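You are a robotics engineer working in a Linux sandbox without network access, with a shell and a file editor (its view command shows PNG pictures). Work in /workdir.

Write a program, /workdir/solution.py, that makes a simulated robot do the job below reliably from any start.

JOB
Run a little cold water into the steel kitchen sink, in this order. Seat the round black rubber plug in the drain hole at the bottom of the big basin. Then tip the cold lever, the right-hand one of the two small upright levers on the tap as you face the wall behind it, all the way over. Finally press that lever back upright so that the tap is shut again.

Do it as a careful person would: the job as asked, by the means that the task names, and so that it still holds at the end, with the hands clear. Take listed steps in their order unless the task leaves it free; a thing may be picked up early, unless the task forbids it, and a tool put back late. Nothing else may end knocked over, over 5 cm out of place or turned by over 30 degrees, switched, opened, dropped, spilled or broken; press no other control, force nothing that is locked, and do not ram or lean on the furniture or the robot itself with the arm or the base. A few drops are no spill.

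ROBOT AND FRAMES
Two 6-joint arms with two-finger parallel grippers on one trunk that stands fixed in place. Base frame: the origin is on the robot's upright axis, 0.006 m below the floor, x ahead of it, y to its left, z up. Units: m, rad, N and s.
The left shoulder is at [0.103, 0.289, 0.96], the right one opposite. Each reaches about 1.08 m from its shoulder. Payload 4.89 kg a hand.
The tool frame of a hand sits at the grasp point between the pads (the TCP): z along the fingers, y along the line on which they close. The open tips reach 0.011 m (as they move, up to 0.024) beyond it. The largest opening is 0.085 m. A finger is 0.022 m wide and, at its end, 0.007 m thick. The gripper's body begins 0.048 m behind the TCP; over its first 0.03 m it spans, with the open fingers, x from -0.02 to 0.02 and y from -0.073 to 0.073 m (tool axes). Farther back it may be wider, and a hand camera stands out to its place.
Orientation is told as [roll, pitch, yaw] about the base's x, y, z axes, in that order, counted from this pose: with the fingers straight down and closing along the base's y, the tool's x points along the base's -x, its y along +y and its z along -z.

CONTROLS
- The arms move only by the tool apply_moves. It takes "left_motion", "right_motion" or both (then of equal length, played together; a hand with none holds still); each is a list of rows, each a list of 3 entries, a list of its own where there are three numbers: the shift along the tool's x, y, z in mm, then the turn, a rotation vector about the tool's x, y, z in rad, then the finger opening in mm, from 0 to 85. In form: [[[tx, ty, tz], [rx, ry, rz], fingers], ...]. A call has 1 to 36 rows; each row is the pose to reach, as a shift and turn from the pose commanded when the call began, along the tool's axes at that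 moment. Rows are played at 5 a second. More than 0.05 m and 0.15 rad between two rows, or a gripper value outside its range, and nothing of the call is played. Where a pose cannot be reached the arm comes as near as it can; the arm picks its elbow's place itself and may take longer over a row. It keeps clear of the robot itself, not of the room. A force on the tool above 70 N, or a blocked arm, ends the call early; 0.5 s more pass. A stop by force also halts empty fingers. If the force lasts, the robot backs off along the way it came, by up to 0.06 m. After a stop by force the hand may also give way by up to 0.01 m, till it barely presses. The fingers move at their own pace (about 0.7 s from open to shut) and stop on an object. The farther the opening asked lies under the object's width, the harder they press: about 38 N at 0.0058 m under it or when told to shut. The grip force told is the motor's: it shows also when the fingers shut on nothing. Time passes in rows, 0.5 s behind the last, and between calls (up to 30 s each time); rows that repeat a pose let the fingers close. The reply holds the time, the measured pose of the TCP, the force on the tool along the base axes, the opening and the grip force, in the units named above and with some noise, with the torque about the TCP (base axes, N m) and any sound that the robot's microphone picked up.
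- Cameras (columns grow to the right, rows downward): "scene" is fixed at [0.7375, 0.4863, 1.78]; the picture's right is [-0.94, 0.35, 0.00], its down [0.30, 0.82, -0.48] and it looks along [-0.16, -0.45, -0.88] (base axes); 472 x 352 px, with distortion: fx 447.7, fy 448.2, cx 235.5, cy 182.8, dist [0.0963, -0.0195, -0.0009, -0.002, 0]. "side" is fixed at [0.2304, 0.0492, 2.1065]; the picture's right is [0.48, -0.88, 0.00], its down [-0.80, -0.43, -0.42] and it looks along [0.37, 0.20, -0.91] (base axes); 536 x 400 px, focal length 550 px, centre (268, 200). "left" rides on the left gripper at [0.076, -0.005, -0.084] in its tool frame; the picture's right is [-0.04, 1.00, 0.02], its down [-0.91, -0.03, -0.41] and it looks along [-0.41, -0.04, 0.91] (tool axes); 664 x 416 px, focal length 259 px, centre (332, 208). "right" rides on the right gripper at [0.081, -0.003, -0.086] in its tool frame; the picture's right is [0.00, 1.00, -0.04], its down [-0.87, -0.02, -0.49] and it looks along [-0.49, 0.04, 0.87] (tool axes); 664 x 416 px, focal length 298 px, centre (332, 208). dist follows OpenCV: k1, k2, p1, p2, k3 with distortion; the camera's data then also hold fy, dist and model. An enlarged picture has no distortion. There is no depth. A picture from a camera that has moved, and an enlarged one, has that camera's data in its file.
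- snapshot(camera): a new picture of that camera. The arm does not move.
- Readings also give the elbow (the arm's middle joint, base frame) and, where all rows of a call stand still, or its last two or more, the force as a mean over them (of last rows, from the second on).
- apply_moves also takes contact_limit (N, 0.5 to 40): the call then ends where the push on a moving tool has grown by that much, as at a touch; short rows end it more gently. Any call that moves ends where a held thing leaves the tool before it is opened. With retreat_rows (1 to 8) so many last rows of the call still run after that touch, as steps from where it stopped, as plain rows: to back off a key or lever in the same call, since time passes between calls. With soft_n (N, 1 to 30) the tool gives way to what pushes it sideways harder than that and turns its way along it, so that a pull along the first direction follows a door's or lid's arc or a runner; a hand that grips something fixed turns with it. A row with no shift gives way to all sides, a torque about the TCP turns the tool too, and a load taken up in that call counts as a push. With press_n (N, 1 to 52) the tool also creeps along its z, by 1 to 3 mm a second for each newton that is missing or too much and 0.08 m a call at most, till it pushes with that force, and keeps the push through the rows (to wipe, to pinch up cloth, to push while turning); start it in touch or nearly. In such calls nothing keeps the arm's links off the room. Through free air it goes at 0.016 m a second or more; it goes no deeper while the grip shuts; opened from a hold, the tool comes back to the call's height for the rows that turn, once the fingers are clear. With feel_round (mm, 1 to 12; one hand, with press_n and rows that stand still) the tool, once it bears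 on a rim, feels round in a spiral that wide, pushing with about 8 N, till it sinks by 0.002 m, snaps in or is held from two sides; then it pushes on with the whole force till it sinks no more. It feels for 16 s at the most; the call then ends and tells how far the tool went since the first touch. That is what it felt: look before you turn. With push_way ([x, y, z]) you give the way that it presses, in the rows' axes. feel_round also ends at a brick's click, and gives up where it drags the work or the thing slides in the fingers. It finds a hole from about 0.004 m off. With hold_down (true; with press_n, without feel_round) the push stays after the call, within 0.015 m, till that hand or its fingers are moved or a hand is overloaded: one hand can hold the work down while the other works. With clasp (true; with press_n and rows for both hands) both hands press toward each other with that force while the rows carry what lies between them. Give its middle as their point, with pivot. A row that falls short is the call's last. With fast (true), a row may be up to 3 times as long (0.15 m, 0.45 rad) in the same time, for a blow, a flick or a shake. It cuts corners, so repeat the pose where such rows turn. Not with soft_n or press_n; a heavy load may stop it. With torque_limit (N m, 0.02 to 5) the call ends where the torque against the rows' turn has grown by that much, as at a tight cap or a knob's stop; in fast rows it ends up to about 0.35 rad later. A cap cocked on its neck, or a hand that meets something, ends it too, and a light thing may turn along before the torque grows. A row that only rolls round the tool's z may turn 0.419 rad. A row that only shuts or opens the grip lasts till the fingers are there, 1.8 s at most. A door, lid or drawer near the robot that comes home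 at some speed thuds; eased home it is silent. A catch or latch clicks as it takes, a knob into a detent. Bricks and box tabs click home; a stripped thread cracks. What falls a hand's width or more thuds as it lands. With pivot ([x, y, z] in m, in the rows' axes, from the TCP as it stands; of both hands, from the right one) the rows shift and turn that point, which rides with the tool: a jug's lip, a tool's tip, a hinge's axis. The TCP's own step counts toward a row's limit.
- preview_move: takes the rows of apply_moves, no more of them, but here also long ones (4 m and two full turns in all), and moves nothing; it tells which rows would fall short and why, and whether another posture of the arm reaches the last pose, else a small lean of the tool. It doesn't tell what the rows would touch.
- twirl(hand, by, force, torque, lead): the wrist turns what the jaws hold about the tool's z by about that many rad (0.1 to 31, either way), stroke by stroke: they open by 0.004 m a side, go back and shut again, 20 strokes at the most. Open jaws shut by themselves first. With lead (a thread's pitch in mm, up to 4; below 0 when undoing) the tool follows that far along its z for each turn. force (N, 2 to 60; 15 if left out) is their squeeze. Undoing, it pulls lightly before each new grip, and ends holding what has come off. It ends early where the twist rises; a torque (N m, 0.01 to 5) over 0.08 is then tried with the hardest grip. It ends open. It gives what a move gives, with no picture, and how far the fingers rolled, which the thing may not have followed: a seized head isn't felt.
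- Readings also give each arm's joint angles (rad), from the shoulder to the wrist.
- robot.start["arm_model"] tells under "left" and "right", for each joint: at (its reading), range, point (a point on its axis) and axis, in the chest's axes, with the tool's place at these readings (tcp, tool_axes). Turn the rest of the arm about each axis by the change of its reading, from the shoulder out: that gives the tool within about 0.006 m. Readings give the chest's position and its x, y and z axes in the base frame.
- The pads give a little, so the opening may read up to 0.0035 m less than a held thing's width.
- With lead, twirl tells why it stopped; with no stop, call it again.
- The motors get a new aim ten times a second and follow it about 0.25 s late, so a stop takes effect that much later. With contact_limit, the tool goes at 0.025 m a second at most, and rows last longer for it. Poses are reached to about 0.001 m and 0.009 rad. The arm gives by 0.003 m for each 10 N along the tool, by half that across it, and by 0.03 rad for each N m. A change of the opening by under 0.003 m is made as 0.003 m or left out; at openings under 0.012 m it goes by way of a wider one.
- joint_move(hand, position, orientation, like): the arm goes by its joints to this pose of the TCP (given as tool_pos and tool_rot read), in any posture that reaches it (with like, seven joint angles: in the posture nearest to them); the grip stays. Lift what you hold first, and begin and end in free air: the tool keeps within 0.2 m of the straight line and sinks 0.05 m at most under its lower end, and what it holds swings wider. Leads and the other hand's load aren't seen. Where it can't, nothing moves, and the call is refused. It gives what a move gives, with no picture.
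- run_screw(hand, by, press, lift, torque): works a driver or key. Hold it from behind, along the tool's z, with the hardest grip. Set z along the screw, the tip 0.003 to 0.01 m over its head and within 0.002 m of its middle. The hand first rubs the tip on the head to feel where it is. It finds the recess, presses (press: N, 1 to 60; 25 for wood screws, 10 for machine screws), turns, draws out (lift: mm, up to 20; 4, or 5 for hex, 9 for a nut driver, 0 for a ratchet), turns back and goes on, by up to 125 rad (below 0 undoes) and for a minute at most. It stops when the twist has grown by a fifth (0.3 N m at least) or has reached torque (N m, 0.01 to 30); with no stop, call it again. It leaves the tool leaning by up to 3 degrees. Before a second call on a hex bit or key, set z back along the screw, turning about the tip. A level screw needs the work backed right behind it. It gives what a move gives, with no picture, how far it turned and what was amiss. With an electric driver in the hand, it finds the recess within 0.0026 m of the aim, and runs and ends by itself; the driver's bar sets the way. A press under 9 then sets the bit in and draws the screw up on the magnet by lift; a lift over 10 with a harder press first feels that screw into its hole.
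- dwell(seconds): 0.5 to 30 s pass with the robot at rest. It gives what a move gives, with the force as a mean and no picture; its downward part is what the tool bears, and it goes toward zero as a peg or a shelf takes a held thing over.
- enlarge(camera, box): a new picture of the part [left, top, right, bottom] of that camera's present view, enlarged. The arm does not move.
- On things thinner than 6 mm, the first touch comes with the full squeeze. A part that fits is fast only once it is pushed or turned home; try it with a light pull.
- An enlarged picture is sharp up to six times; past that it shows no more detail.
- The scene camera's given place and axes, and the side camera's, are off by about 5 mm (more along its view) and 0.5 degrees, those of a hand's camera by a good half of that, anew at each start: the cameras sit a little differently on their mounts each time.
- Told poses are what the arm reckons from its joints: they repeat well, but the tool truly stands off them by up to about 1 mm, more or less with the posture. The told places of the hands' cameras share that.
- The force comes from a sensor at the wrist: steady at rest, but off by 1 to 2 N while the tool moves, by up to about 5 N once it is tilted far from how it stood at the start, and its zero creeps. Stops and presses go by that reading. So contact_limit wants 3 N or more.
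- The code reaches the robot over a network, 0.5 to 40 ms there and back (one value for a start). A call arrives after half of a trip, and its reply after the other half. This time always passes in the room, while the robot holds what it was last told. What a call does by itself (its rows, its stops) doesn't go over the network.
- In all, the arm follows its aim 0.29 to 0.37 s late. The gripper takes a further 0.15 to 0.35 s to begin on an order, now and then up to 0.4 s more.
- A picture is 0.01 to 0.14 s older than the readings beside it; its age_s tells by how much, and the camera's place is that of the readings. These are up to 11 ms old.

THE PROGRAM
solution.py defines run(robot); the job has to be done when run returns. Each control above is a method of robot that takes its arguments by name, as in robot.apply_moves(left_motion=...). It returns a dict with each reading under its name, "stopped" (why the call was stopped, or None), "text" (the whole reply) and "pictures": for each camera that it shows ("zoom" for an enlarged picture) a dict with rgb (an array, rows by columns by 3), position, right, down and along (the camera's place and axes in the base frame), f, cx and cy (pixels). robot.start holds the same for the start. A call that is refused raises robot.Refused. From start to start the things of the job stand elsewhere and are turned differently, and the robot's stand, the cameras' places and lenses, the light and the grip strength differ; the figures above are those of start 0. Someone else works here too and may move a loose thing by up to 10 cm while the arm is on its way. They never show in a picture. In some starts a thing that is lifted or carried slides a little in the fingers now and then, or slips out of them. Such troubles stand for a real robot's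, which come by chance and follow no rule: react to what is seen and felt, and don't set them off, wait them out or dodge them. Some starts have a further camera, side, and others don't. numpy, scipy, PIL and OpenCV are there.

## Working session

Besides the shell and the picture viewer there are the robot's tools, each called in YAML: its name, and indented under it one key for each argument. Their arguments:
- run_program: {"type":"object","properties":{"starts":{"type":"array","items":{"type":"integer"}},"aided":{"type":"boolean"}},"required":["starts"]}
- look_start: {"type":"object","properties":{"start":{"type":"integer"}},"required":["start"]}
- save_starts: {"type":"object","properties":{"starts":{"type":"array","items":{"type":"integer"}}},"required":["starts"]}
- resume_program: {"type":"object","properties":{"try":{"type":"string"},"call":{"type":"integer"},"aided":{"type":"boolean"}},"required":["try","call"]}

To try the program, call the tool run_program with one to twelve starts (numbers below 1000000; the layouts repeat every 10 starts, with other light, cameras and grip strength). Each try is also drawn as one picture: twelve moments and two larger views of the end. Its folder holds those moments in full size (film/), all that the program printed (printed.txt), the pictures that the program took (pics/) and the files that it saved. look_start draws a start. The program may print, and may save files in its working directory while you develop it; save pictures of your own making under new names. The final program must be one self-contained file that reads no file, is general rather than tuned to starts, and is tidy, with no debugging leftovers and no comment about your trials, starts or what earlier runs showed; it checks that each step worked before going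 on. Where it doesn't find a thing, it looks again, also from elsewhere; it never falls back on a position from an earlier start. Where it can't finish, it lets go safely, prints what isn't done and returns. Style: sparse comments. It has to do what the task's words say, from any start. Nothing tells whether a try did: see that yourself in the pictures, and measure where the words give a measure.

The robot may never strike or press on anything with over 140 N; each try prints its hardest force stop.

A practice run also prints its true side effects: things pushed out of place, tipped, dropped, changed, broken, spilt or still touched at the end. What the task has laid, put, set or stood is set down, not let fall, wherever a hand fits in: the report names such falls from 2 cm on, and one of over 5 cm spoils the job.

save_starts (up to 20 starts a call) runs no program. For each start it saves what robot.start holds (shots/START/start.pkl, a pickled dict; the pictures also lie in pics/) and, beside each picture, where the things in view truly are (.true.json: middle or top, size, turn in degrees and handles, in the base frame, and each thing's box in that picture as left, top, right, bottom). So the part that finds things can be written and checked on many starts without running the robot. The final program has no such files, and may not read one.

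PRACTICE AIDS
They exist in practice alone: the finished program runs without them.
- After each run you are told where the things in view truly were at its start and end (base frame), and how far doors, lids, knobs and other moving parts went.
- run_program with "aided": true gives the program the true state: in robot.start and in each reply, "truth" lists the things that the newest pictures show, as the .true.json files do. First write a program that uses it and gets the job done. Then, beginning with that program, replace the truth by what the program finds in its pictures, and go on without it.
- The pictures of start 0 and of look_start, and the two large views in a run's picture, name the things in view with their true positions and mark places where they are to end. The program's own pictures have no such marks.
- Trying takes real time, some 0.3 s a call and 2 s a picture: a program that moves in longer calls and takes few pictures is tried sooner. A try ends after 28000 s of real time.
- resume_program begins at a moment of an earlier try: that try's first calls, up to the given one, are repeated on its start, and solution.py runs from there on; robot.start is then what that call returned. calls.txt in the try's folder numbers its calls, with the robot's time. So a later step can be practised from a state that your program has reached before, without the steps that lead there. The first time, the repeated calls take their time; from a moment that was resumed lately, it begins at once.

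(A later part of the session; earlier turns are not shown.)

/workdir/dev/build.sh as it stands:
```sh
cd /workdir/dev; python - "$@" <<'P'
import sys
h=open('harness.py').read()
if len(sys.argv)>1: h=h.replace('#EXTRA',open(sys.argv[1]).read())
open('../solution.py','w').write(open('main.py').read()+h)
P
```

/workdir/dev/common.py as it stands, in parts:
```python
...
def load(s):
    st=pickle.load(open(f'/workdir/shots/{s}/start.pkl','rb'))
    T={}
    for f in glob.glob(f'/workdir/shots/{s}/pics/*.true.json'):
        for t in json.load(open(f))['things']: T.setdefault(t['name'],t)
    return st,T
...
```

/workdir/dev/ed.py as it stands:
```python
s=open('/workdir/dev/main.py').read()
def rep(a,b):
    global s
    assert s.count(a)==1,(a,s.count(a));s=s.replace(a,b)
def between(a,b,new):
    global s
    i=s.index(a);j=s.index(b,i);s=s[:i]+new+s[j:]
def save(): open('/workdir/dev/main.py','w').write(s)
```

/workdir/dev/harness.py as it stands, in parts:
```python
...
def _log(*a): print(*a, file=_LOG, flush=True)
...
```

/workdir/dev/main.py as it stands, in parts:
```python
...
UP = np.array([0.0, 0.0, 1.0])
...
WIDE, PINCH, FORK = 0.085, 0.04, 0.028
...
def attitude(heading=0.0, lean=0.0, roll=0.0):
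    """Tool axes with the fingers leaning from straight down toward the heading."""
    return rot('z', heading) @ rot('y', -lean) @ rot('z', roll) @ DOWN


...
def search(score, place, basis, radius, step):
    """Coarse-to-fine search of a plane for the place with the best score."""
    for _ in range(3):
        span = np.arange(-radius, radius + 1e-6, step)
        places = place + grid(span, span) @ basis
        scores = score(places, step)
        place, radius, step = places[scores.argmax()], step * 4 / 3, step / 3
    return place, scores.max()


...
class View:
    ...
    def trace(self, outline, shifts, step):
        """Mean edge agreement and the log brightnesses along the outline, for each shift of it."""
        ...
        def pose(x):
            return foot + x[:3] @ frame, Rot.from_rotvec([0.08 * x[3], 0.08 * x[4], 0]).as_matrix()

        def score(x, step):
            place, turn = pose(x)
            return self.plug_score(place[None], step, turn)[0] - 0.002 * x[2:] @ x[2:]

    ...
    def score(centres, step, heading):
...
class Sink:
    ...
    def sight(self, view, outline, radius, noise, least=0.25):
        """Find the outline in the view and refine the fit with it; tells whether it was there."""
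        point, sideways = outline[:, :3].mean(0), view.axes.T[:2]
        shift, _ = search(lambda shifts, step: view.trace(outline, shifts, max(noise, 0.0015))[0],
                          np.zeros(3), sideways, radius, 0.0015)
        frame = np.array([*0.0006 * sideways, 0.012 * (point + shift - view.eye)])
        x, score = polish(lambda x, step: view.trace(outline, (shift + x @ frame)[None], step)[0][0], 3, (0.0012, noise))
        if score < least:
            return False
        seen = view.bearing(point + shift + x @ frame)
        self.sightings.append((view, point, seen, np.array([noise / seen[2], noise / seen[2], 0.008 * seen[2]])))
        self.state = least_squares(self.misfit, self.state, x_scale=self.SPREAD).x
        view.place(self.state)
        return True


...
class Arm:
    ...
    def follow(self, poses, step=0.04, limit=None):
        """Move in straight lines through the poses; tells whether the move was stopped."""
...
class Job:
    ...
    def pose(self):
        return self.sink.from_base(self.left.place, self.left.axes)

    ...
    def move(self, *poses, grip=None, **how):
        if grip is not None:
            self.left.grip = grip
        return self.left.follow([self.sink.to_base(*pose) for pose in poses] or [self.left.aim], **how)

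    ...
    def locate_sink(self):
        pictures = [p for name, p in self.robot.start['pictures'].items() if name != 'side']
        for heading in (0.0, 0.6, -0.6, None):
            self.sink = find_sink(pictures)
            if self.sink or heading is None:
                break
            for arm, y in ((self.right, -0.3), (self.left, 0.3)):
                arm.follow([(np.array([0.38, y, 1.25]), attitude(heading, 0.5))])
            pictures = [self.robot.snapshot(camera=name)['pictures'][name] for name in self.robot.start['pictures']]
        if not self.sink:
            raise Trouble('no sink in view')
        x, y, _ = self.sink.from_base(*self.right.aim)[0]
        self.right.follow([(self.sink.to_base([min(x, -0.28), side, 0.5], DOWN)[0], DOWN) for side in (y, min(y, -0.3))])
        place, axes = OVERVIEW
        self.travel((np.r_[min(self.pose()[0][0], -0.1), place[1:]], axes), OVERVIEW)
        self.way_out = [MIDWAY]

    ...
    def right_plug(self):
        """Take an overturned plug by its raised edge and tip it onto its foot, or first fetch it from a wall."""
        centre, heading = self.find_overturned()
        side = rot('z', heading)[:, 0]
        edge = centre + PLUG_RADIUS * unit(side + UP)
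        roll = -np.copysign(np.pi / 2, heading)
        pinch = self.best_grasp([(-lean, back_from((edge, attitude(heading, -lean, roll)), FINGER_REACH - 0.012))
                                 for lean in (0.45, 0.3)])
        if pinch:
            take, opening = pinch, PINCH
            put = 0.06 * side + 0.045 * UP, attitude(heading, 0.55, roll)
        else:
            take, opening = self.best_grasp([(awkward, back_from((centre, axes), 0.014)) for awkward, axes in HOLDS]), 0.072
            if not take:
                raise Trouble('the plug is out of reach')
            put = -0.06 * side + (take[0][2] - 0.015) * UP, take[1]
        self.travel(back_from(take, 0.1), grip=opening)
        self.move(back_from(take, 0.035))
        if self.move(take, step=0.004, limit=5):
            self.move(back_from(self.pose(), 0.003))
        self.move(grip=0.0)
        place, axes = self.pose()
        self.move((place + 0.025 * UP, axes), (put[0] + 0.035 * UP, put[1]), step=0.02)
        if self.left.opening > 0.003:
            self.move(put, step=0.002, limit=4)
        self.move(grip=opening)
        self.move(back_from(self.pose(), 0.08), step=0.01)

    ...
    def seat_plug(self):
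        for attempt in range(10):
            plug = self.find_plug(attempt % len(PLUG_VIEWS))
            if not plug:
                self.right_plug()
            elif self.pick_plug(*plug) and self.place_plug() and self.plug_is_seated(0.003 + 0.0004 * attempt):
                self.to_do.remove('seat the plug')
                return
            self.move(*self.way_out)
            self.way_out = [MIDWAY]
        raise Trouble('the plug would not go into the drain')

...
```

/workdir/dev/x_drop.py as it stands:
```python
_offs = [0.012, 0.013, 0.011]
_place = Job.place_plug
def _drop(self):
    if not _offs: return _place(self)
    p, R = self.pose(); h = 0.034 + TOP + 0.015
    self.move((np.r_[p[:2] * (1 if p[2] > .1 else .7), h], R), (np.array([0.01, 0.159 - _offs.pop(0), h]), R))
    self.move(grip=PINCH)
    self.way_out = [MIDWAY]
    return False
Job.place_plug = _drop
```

```bash
cd /workdir/dev && python - <<'E'
from ed import *
rep("        scores = score(places, step)\n","        scores = score(places, max(step, 0.0015))\n")
rep("""        shift, _ = search(lambda shifts, step: view.trace(outline, shifts, max(noise, 0.0015))[0],
                          np.zeros(3), sideways, radius, 0.0015)""","""        shift, _ = search(lambda *where: view.trace(outline, *where)[0], np.zeros(3), sideways, radius, 0.0015)""")
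rep("FINGER_REACH - 0.012))","FINGER_REACH - 0.017))")
rep("for lean in (0.45, 0.3)]","for lean in (0.45, 0.3, 0.15, 0.0)]")
rep("pinch, PINCH","pinch, 0.054")
rep("put = 0.06 * side + 0.045 * UP, attitude(heading, 0.55, roll)","spot, axes = 0.06 * side, attitude(heading, 0.55, roll)")
rep("put = -0.06 * side + (take[0][2] - 0.015) * UP, take[1]","spot, axes = -0.02 * side, take[1]")
between("        place, axes = self.pose()\n        self.move((place + 0.025","        self.move(grip=opening)","""        self.move((self.pose()[0] + 0.035 * UP, take[1]), (spot + 0.08 * UP, axes), step=0.02)
        if self.left.opening > 0.003:
            self.move((spot + 0.025 * UP, axes), step=0.002, limit=4)
""")
rep("for attempt in range(10)","for attempt in range(12)")
rep("""            for arm, y in ((self.right, -0.3), (self.left, 0.3)):
                arm.follow([(np.array([0.38, y, 1.25]), attitude(heading, 0.5))])""","""            for arm, y in ((self.right, -0.22), (self.left, 0.22)):
                arm.follow([(np.array([0.4, y, 1.25]), attitude(heading, 0.6))])""")
rep("(0.0, 0.6, -0.6, None)","(0.0, 0.4, -0.4, None)")
save()
E
cat >> x_drop.py <<'E'
_fs = find_sink; _n = [0]
def find_sink(p):
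    r = _fs(p); _n[0] += 1; _log('STEP find_sink', r and r.state[:4])
    return r if _n[0] > 3 else None
E
sed -i 's/^_offs = .*/_offs = [0.012, 0.006, 0.009, 0.013]/' x_drop.py; sh build.sh x_drop.py
```

```text
(no output)
```

run_program:
  starts: [65,36,51]
  aided: true

```text
start 65: the program ran to its end; ended at 223 s after 232 calls; force stops 0; side effects: sink plug was dropped, not set down; picture: runs/018_start65/film.png
truly, at the start (base frame, m): sink plug middle [0.708, 0.867, 0.906], turned 94.0 degrees; kitchen plug hole top [0.617, 0.612, 0.759], turned -90.0 degrees; cold tap lever middle [0.848, 0.73, 0.969], turned to 0.0 degrees (shut 0.0, open 75.0); microwave timer knob middle [0.588, -0.07, 1.278], turned to 0.0 degrees (shut 0.0, open 300.0); microwave power knob middle [0.588, -0.07, 1.353], turned to 180.0 degrees (shut 0.0, open 180.0); microwave door middle [0.612, 0.138, 1.312], turned to 0.0 degrees (shut 0.0, open 96.0)
truly, at the end (base frame, m): sink plug middle [0.619, 0.613, 0.771], turned -2.0 degrees; kitchen plug hole top [0.617, 0.612, 0.759], turned -90.0 degrees; cold tap lever middle [0.848, 0.73, 0.969], turned to -0.0 degrees (shut 0.0, open 75.0); kitchen tap spout middle [0.808, 0.72, 1.139], turned to 0.0 degrees (shut -35.0, open 20.0); microwave timer knob middle [0.588, -0.07, 1.278], turned to 0.0 degrees (shut 0.0, open 300.0); microwave power knob middle [0.588, -0.07, 1.353], turned to 180.0 degrees (shut 0.0, open 180.0); hot tap lever middle [0.848, 0.795, 0.969], turned to 0.0 degrees (shut 0.0, open 75.0); sponge middle [0.887, 0.553, 0.936]; dish cloth middle [0.923, 0.754, 0.922], its own corners [[0.851, 0.838, 0.915], [0.865, 0.664, 0.912], [0.974, 0.665, 0.93], [0.973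, 0.845, 0.931]], 55% lying open; dish brush middle [0.864, 0.439, 1.04], turned -93.0 degrees
truly, parts that move: cold tap lever turns from 0 (shut) to 75 (open) degrees: 0 at the start, 0 to 75 on the way, -0 at the end; microwave timer knob turns from 0 (shut) to 300 (open) degrees: 0 at the start, 0 to 0 on the way, 0 at the end; microwave power knob turns from 0 (shut) to 180 (open) degrees: 180 at the start, 180 to 180 on the way, 180 at the end; microwave door turns from 0 (shut) to 96 (open) degrees: 0 at the start, 0 to 0 on the way, 0 at the end; kitchen tap spout turns from -35 (shut) to 20 (open) degrees: 0 at the start, 0 to 0 on the way, 0 at the end; hot tap lever turns from 0 (shut) to 75 (open) degrees: 0 at the start, 0 to 0 on the way, 0 at the end; sink cupboard door turns from 0 (shut) to 105 (open) degrees: 0 at the start, 0 to 0 on the way, 0 at the end; back plate knob turns from 0 (shut) to 210 (open) degrees: 0 at the start, 0 to 0 on the way, 0 at the end

start 36: the program ran to its end; ended at 226 s after 282 calls; force stops 0; side effects: sink plug tipped; sink plug was dropped, not set down; picture: runs/018_start36/film.png
truly, at the start (base frame, m): sink plug middle [0.768, 0.139, 0.901], turned 167.0 degrees; kitchen plug hole top [0.751, -0.126, 0.753], turned -83.0 degrees; cold tap lever middle [0.965, 0.021, 0.963], turned to 0.0 degrees (shut 0.0, open 75.0); back plate knob middle [0.444, 0.365, 0.866], turned to 0.0 degrees (shut 0.0, open 210.0); front plate knob middle [0.435, 0.443, 0.867], turned to 0.0 degrees (shut 0.0, open 210.0)
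truly, at the end (base frame, m): sink plug middle [0.747, 0.002, 0.779], turned -152.0 degrees; kitchen plug hole top [0.751, -0.126, 0.753], turned -83.0 degrees; cold tap lever middle [0.965, 0.021, 0.963], turned to 0.0 degrees (shut 0.0, open 75.0); kitchen tap spout middle [0.926, 0.006, 1.133], turned to 0.0 degrees (shut -35.0, open 20.0); hot tap lever middle [0.957, 0.086, 0.963], turned to 0.0 degrees (shut 0.0, open 75.0); sponge middle [1.025, -0.15, 0.931]; dish cloth middle [1.036, 0.053, 0.917], its own corners [[0.954, 0.128, 0.909], [0.99, -0.042, 0.907], [1.098, -0.028, 0.924], [1.074, 0.151, 0.925]], 55% lying open; dish brush middle [1.085, -0.227, 1.035], turned -95.0 degrees
truly, parts that move: cold tap lever turns from 0 (shut) to 75 (open) degrees: 0 at the start, 0 to 0 on the way, 0 at the end; back plate knob turns from 0 (shut) to 210 (open) degrees: 0 at the start, 0 to 0 on the way, 0 at the end; front plate knob turns from 0 (shut) to 210 (open) degrees: 0 at the start, 0 to 0 on the way, 0 at the end; microwave door turns from 0 (shut) to 96 (open) degrees: 0 at the start, 0 to 0 on the way, 0 at the end; kitchen tap spout turns from -35 (shut) to 20 (open) degrees: 0 at the start, 0 to 0 on the way, 0 at the end; hot tap lever turns from 0 (shut) to 75 (open) degrees: 0 at the start, 0 to 0 on the way, 0 at the end; sink cupboard door turns from 0 (shut) to 105 (open) degrees: 0 at the start, 0 to 0 on the way, 0 at the end
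Not done: seat the plug, tip the cold lever over, shut the tap (no plug in view).

start 51: the program ran to its end; ended at 260 s after 265 calls; force stops 0; side effects: sink plug was dropped, not set down; picture: runs/018_start51/film.png
truly, at the start (base frame, m): sink plug middle [0.544, 0.231, 0.906], turned -80.0 degrees; kitchen plug hole top [0.581, -0.039, 0.759], turned -97.0 degrees; cold tap lever middle [0.823, 0.053, 0.969], turned to 0.0 degrees (shut 0.0, open 75.0); kitchen tap spout middle [0.782, 0.048, 1.139], turned to 0.0 degrees (shut -35.0, open 20.0); back plate knob middle [0.396, 0.509, 0.871], turned to 0.0 degrees (shut 0.0, open 210.0); front plate knob middle [0.405, 0.587, 0.872], turned to 0.0 degrees (shut 0.0, open 210.0); hot tap lever middle [0.83, 0.118, 0.969], turned to 0.0 degrees (shut 0.0, open 75.0)
truly, at the end (base frame, m): sink plug middle [0.579, -0.04, 0.772], turned -66.0 degrees; kitchen plug hole top [0.581, -0.039, 0.759], turned -97.0 degrees; cold tap lever middle [0.823, 0.053, 0.969], turned to -0.0 degrees (shut 0.0, open 75.0); kitchen tap spout middle [0.782, 0.048, 1.139], turned to 0.0 degrees (shut -35.0, open 20.0); hot tap lever middle [0.83, 0.118, 0.969], turned to 0.0 degrees (shut 0.0, open 75.0); sponge middle [0.842, -0.127, 0.936]; dish cloth middle [0.9, 0.068, 0.923], its own corners [[0.838, 0.16, 0.915], [0.832, -0.014, 0.913], [0.941, -0.025, 0.93], [0.959, 0.154, 0.931]], 55% lying open; dish brush middle [0.845, -0.241, 1.041], turned -65.0 degrees
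truly, parts that move: cold tap lever turns from 0 (shut) to 75 (open) degrees: 0 at the start, 0 to 75 on the way, -0 at the end; kitchen tap spout turns from -35 (shut) to 20 (open) degrees: 0 at the start, 0 to 0 on the way, 0 at the end; back plate knob turns from 0 (shut) to 210 (open) degrees: 0 at the start, 0 to 0 on the way, 0 at the end; front plate knob turns from 0 (shut) to 210 (open) degrees: 0 at the start, 0 to 0 on the way, 0 at the end; hot tap lever turns from 0 (shut) to 75 (open) degrees: 0 at the start, 0 to 0 on the way, 0 at the end; microwave door turns from 0 (shut) to 96 (open) degrees: 0 at the start, 0 to 0 on the way, 0 at the end; sink cupboard door turns from 0 (shut) to 105 (open) degrees: 0 at the start, 0 to 0 on the way, 0 at the end
```

```bash
cd /workdir/dev; grep -h 'OVER\|right_plug.*\(stopped\|heard\)\|STEP [gpf][rli]\|END' ../runs/018_start{65,51}/log.txt | grep -v 'pick_plug True' | cut -c1-130 | sed 's/array//g;s/np.float64//g'; grep -h 'OVER\|right_plug\|STEP [gpf][rli]\|END' ../runs/018_start36/log.txt | cut -c1-130 | sed 's/array//g;s/np.float64//g'; grep -c PREV ../runs/018*/log.txt; python - <<'E'
import pickle,cv2,numpy as np
K=pickle.load(open('../runs/018_start36/keep.pkl','rb'))
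ims=[cv2.resize(k['pic']['rgb'][::-1,::-1,::-1].copy(),None,fx=.6,fy=.6,interpolation=cv2.INTER_AREA) for k in K[-4:]]
cv2.imwrite('s.png',np.hstack(ims))
E
```

```text
STEP find_sink [ 0.624   0.616   0.7513 -0.0349]
STEP find_sink [0.624  0.62   0.7513 0.    ]
STEP find_sink [0.624  0.62   0.7513 0.    ]
STEP find_sink [0.624  0.62   0.7513 0.    ]
STEP grasp (([ 0.,  0., -1.]), ([-1.,  0.,  0.]), (0.053))
STEP pick_plug False 
STEP grasp (([ 0.,  0., -1.]), ([-1.,  0.,  0.]), (0.065))
OVER 44 [0.     0.02   0.0205] [0.0076 0.0048 0.023 ] -13 0.57 true [0.0091 0.0055 0.0199] -90 162
STEP grasp (([ 0.,  0., -1.]), ([-0.23, -0.97,  0.  ]), (0.055))
OVER 63 [0.02   0.     0.0205] [ 0.0277 -0.0079  0.0207] 165 0.66 true [ 0.025  -0.0073  0.0178] 162 135
STEP grasp (([ 0.42, -0.11, -0.9 ]), ([-0.26, -0.97,  0.  ]), (0.024))
  117.8 right_plug l [-0.0585  0.0153  0.0491] F [-1.2, 0.5, 0.9] 0.0066 stopped in row 16 (left hand): the force on the tool chan
STEP grasp (([ 0.,  0., -1.]), ([-0.87,  0.5 ,  0.  ]), (0.025))
STEP grasp (([ 0.31,  0.31, -0.9 ]), ([-0.64, -0.64, -0.43]), (0.021))
STEP grasp (([ 0.31,  0.31, -0.9 ]), ([-0.64, -0.64, -0.43]), (0.007))
STEP grasp (([ 0.15,  0.  , -0.99]), ([-0.99,  0.  , -0.15]), (0.059))
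STEP place_plug True 
STEP plug_is_seated True ((([0.0013, 0.0013, 0.    ]), (0.7066224868477281)), ([0.002, 0.001, 0.012]))
STEP plug_is_seated True ((([0.002 , 0.0009, 0.    ]), (0.7841039502875601)), ([0.002, 0.001, 0.012]))
END [] [ 0.6177  0.6113  0.7601 -0.0062 -0.0029  0.0007  0.0065 -0.     -0.0022  0.0005]
STEP find_sink [ 0.584  -0.04    0.7513 -0.1047]
STEP find_sink [ 0.584  -0.04    0.7513 -0.1047]
STEP find_sink [ 0.584  -0.04    0.7513 -0.1047]
STEP find_sink [ 0.584  -0.04    0.7513 -0.1047]
STEP grasp (([ 0.,  0., -1.]), ([-1.,  0.,  0.]), (0.062))
STEP grasp (([ 0.,  0., -1.]), ([-0.87,  0.5 ,  0.  ]), (0.024))
OVER 44 [0.008  0.052  0.0205] [0.0066 0.0481 0.02  ] 93 0.75 true [0.0072 0.0485 0.02  ] 88 135
STEP grasp (([ 0.,  0., -1.]), ([-1.  , -0.05,  0.  ]), (0.019))
  95.2 right_plug l [-0.0032  0.0608  0.0577] F [0.1, 1.8, 1.2] 0.0068 stopped in row 12 (left hand): the force on the tool change
STEP grasp (([ 0.,  0., -1.]), ([-0.97,  0.26,  0.  ]), (0.019))
STEP grasp (([ 0.,  0., -1.]), ([-1.,  0.,  0.]), (0.062))
OVER 71 [0.008  0.084  0.0205] [0.0084 0.082  0.0202] 92 0.77 true [0.0091 0.0834 0.0205] 87 135
STEP grasp None
STEP grasp (([ 0.,  0., -1.]), ([-0.71, -0.71,  0.  ]), (0.018))
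  165.2 right_plug l [ 0.0015 -0.0197  0.0345] F [0.1, 0.2, 1.5] 0.0455 stopped in row 26 (left hand): the force on the tool chang
OVER 90 [ 0.008  -0.02    0.0205] [ 0.0028 -0.02    0.02  ] 93 0.68 true [ 0.0019 -0.0196  0.02  ] 88 135
STEP grasp (([ 0.03, -0.43, -0.9 ]), ([-1.  , -0.06,  0.  ]), (0.04))
  202.9 right_plug l [-0.0041  0.0596  0.0506] F [0.3, 1.5, 1.5] 0.0068 stopped in row 16 (left hand): the force on the tool chang
STEP grasp (([ 0.,  0., -1.]), ([-1.,  0.,  0.]), (0.026))
STEP place_plug True 
STEP plug_is_seated True ((([-0.0013, -0.0004,  0.    ]), (0.7675823026191047)), ([-0.002, -0.001,  0.013]))
STEP plug_is_seated True ((([-0.0009, -0.0002,  0.    ]), (0.798949019018508)), ([-0.002, -0.001,  0.013]))
END [] [ 0.5803 -0.0395  0.7592 -0.1154 -0.0008 -0.0009  0.0023  0.0011 -0.0017  0.0001]
STEP find_sink [ 0.748  -0.128   0.7513  0.1047]
STEP find_sink [ 0.752  -0.124   0.7513  0.1047]
STEP find_sink [ 0.752  -0.124   0.7513  0.1047]
STEP find_sink [ 0.752  -0.124   0.7513  0.1047]
STEP grasp (([ 0.,  0., -1.]), ([-1.,  0.,  0.]), (0.065))
STEP pick_plug True 
STEP grasp (([ 0.11, -0.11, -0.99]), ([-0.7 ,  0.7 , -0.15]), (0.02))
STEP pick_plug True 
OVER 40 [0.008  0.112  0.0205] [0.0054 0.1077 0.0214] 30 0.71 true [0.0079 0.1093 0.0227] 0 180
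STEP grasp None
STEP grasp (([ 0.15,  0.26, -0.96]), ([-0.48, -0.83, -0.3 ]), (0.02))
  75.2 right_plug l [-0.0105  0.0794  0.1293] F [0.7, 0.0, -0.1] 0.0724  
  76.2 right_plug l [-0.0014  0.0952  0.0688] F [0.3, 0.6, -0.2] 0.0724  
  78.6 right_plug l [0.0035 0.1042 0.0354] F [0.3, 0.5, 0.1] 0.0724  
  80.5 right_plug l [0.0035 0.1042 0.0356] F [0.4, 0.8, 2.6] 0.0512  
  82.7 right_plug l [-0.018  -0.0096  0.0806] F [0.7, 0.7, -1.1] 0.0512  
  88.3 right_plug l [-0.0172 -0.01    0.0356] F [0.6, 0.0, 0.6] 0.0512 stopped in row 25 (left hand): the force on the tool change
  89.5 right_plug l [-0.0172 -0.01    0.0356] F [0.7, 0.3, 0.1] 0.0721  
  91.7 right_plug l [-0.0294 -0.0306  0.1113] F [0.1, 0.5, 0.0] 0.0721  
OVER 55 [-0.032   0.008   0.0205] [-0.0159 -0.004   0.0211] -28 0.66 true [-0.0139 -0.0049  0.0227] 0 180
STEP grasp (([ 0.,  0., -1.]), ([-0.48, -0.88,  0.  ]), (0.052))
  108.0 right_plug l [-0.0003 -0.0126  0.1457] F [0.5, 0.0, -0.3] 0.0541  
  109.0 right_plug l [ 0.0004 -0.0123  0.0798] F [0.4, 0.2, 0.1] 0.0541  
  111.4 right_plug l [-0.0001 -0.0123  0.0454] F [-0.4, -0.1, 1.2] 0.0544  
  113.2 right_plug l [ 0.0013 -0.0132  0.0538] F [2.6, -0.8, 15.7] 0.008  
  114.3 right_plug l [ 0.0112 -0.016   0.0777] F [0.6, 0.1, -1.7] 0.0 stopped in row 4 (left hand): the held thing left the tool; 
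  115.7 right_plug l [ 0.0114 -0.0159  0.0778] F [0.3, -0.2, -1.4] 0.0544  
  118.1 right_plug l [ 0.0035 -0.0112  0.1575] F [0.3, 0.3, -0.6] 0.0544  
OVER 70 [-0.032   0.004   0.0205] [-0.0159 -0.0064  0.0223] -15 0.62 true [-0.0132 -0.007   0.0227] 0 180
STEP grasp (([ 0.,  0., -1.]), ([-0.25, -0.97,  0.  ]), (0.047))
  135.1 right_plug l [ 0.0019 -0.0113  0.1468] F [0.4, -0.2, -0.2] 0.0544  
  136.0 right_plug l [ 0.0014 -0.0112  0.0812] F [0.0, -0.1, -0.3] 0.0544  
  138.4 right_plug l [ 0.0019 -0.0109  0.0465] F [0.5, 0.3, -0.9] 0.0544  
  140.0 right_plug l [ 0.003  -0.0115  0.0558] F [0.0, 0.7, 13.4] 0.0  
  142.0 right_plug l [ 0.0572 -0.0151  0.0704] F [0.4, 0.1, -0.9] 0.0  
  143.4 right_plug l [ 0.057  -0.0153  0.0702] F [0.4, 0.1, -0.8] 0.0541  
  145.6 right_plug l [ 0.0169 -0.0051  0.1383] F [0.6, 0.3, -0.8] 0.0541  
OVER 85 [0.008  0.     0.0205] [ 0.0126 -0.0094  0.0141] -180 0.66 true [ 0.009  -0.0066  0.0212] -177 135
STEP grasp (([ 0.3 , -0.  , -0.96]), ([0., 1., 0.]), (0.041))
  165.2 right_plug l [-0.0369 -0.0092  0.1328] F [0.7, 0.9, -0.5] 0.0541  
  166.2 right_plug l [-0.0176 -0.0087  0.0708] F [0.0, -0.6, -0.4] 0.0541  
  168.6 right_plug l [-0.0073 -0.0087  0.0374] F [-0.3, 0.0, -0.6] 0.0541  
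  170.1 right_plug l [-0.0059 -0.0093  0.0423] F [2.8, 0.5, 5.9] 0.0168  
  172.7 right_plug l [-0.0536  0.0007  0.0742] F [0.2, -0.3, -1.2] 0.008  ['left hand out of reach, approached as far as the arm c
  175.1 right_plug l [-0.0579  0.002   0.0591] F [0.5, 0.2, -0.9] 0.008  ['left hand out of reach, approached as far as the arm ca
  176.8 right_plug l [-0.0579  0.002   0.059 ] F [0.5, 0.1, -0.5] 0.0541  
  177.8 right_plug l [-0.0552  0.004   0.0665] F [-0.1, -0.4, 0.0] 0.0541  ['left hand out of reach, approached as far as the arm 
STEP grasp (([ 0.,  0., -1.]), ([-1.,  0.,  0.]), (0.021))
STEP pick_plug True 
STEP grasp (([ 0.08, -0.29, -0.96]), ([-0.25,  0.92, -0.3 ]), (0.018))
STEP pick_plug True 
OVER 108 [0.     0.136  0.0205] [0.0083 0.134  0.0191] -46 0.17 true [0.0108 0.1331 0.0212] -87 42
END ['seat the plug', 'tip the cold lever over', 'shut the tap'] [ 0.7512 -0.1255  0.7518  0.1197 -0.0004 -0.0009 -0.      0.0016 
../runs/018_start36/log.txt:12
../runs/018_start51/log.txt:0
../runs/018_start65/log.txt:0
```

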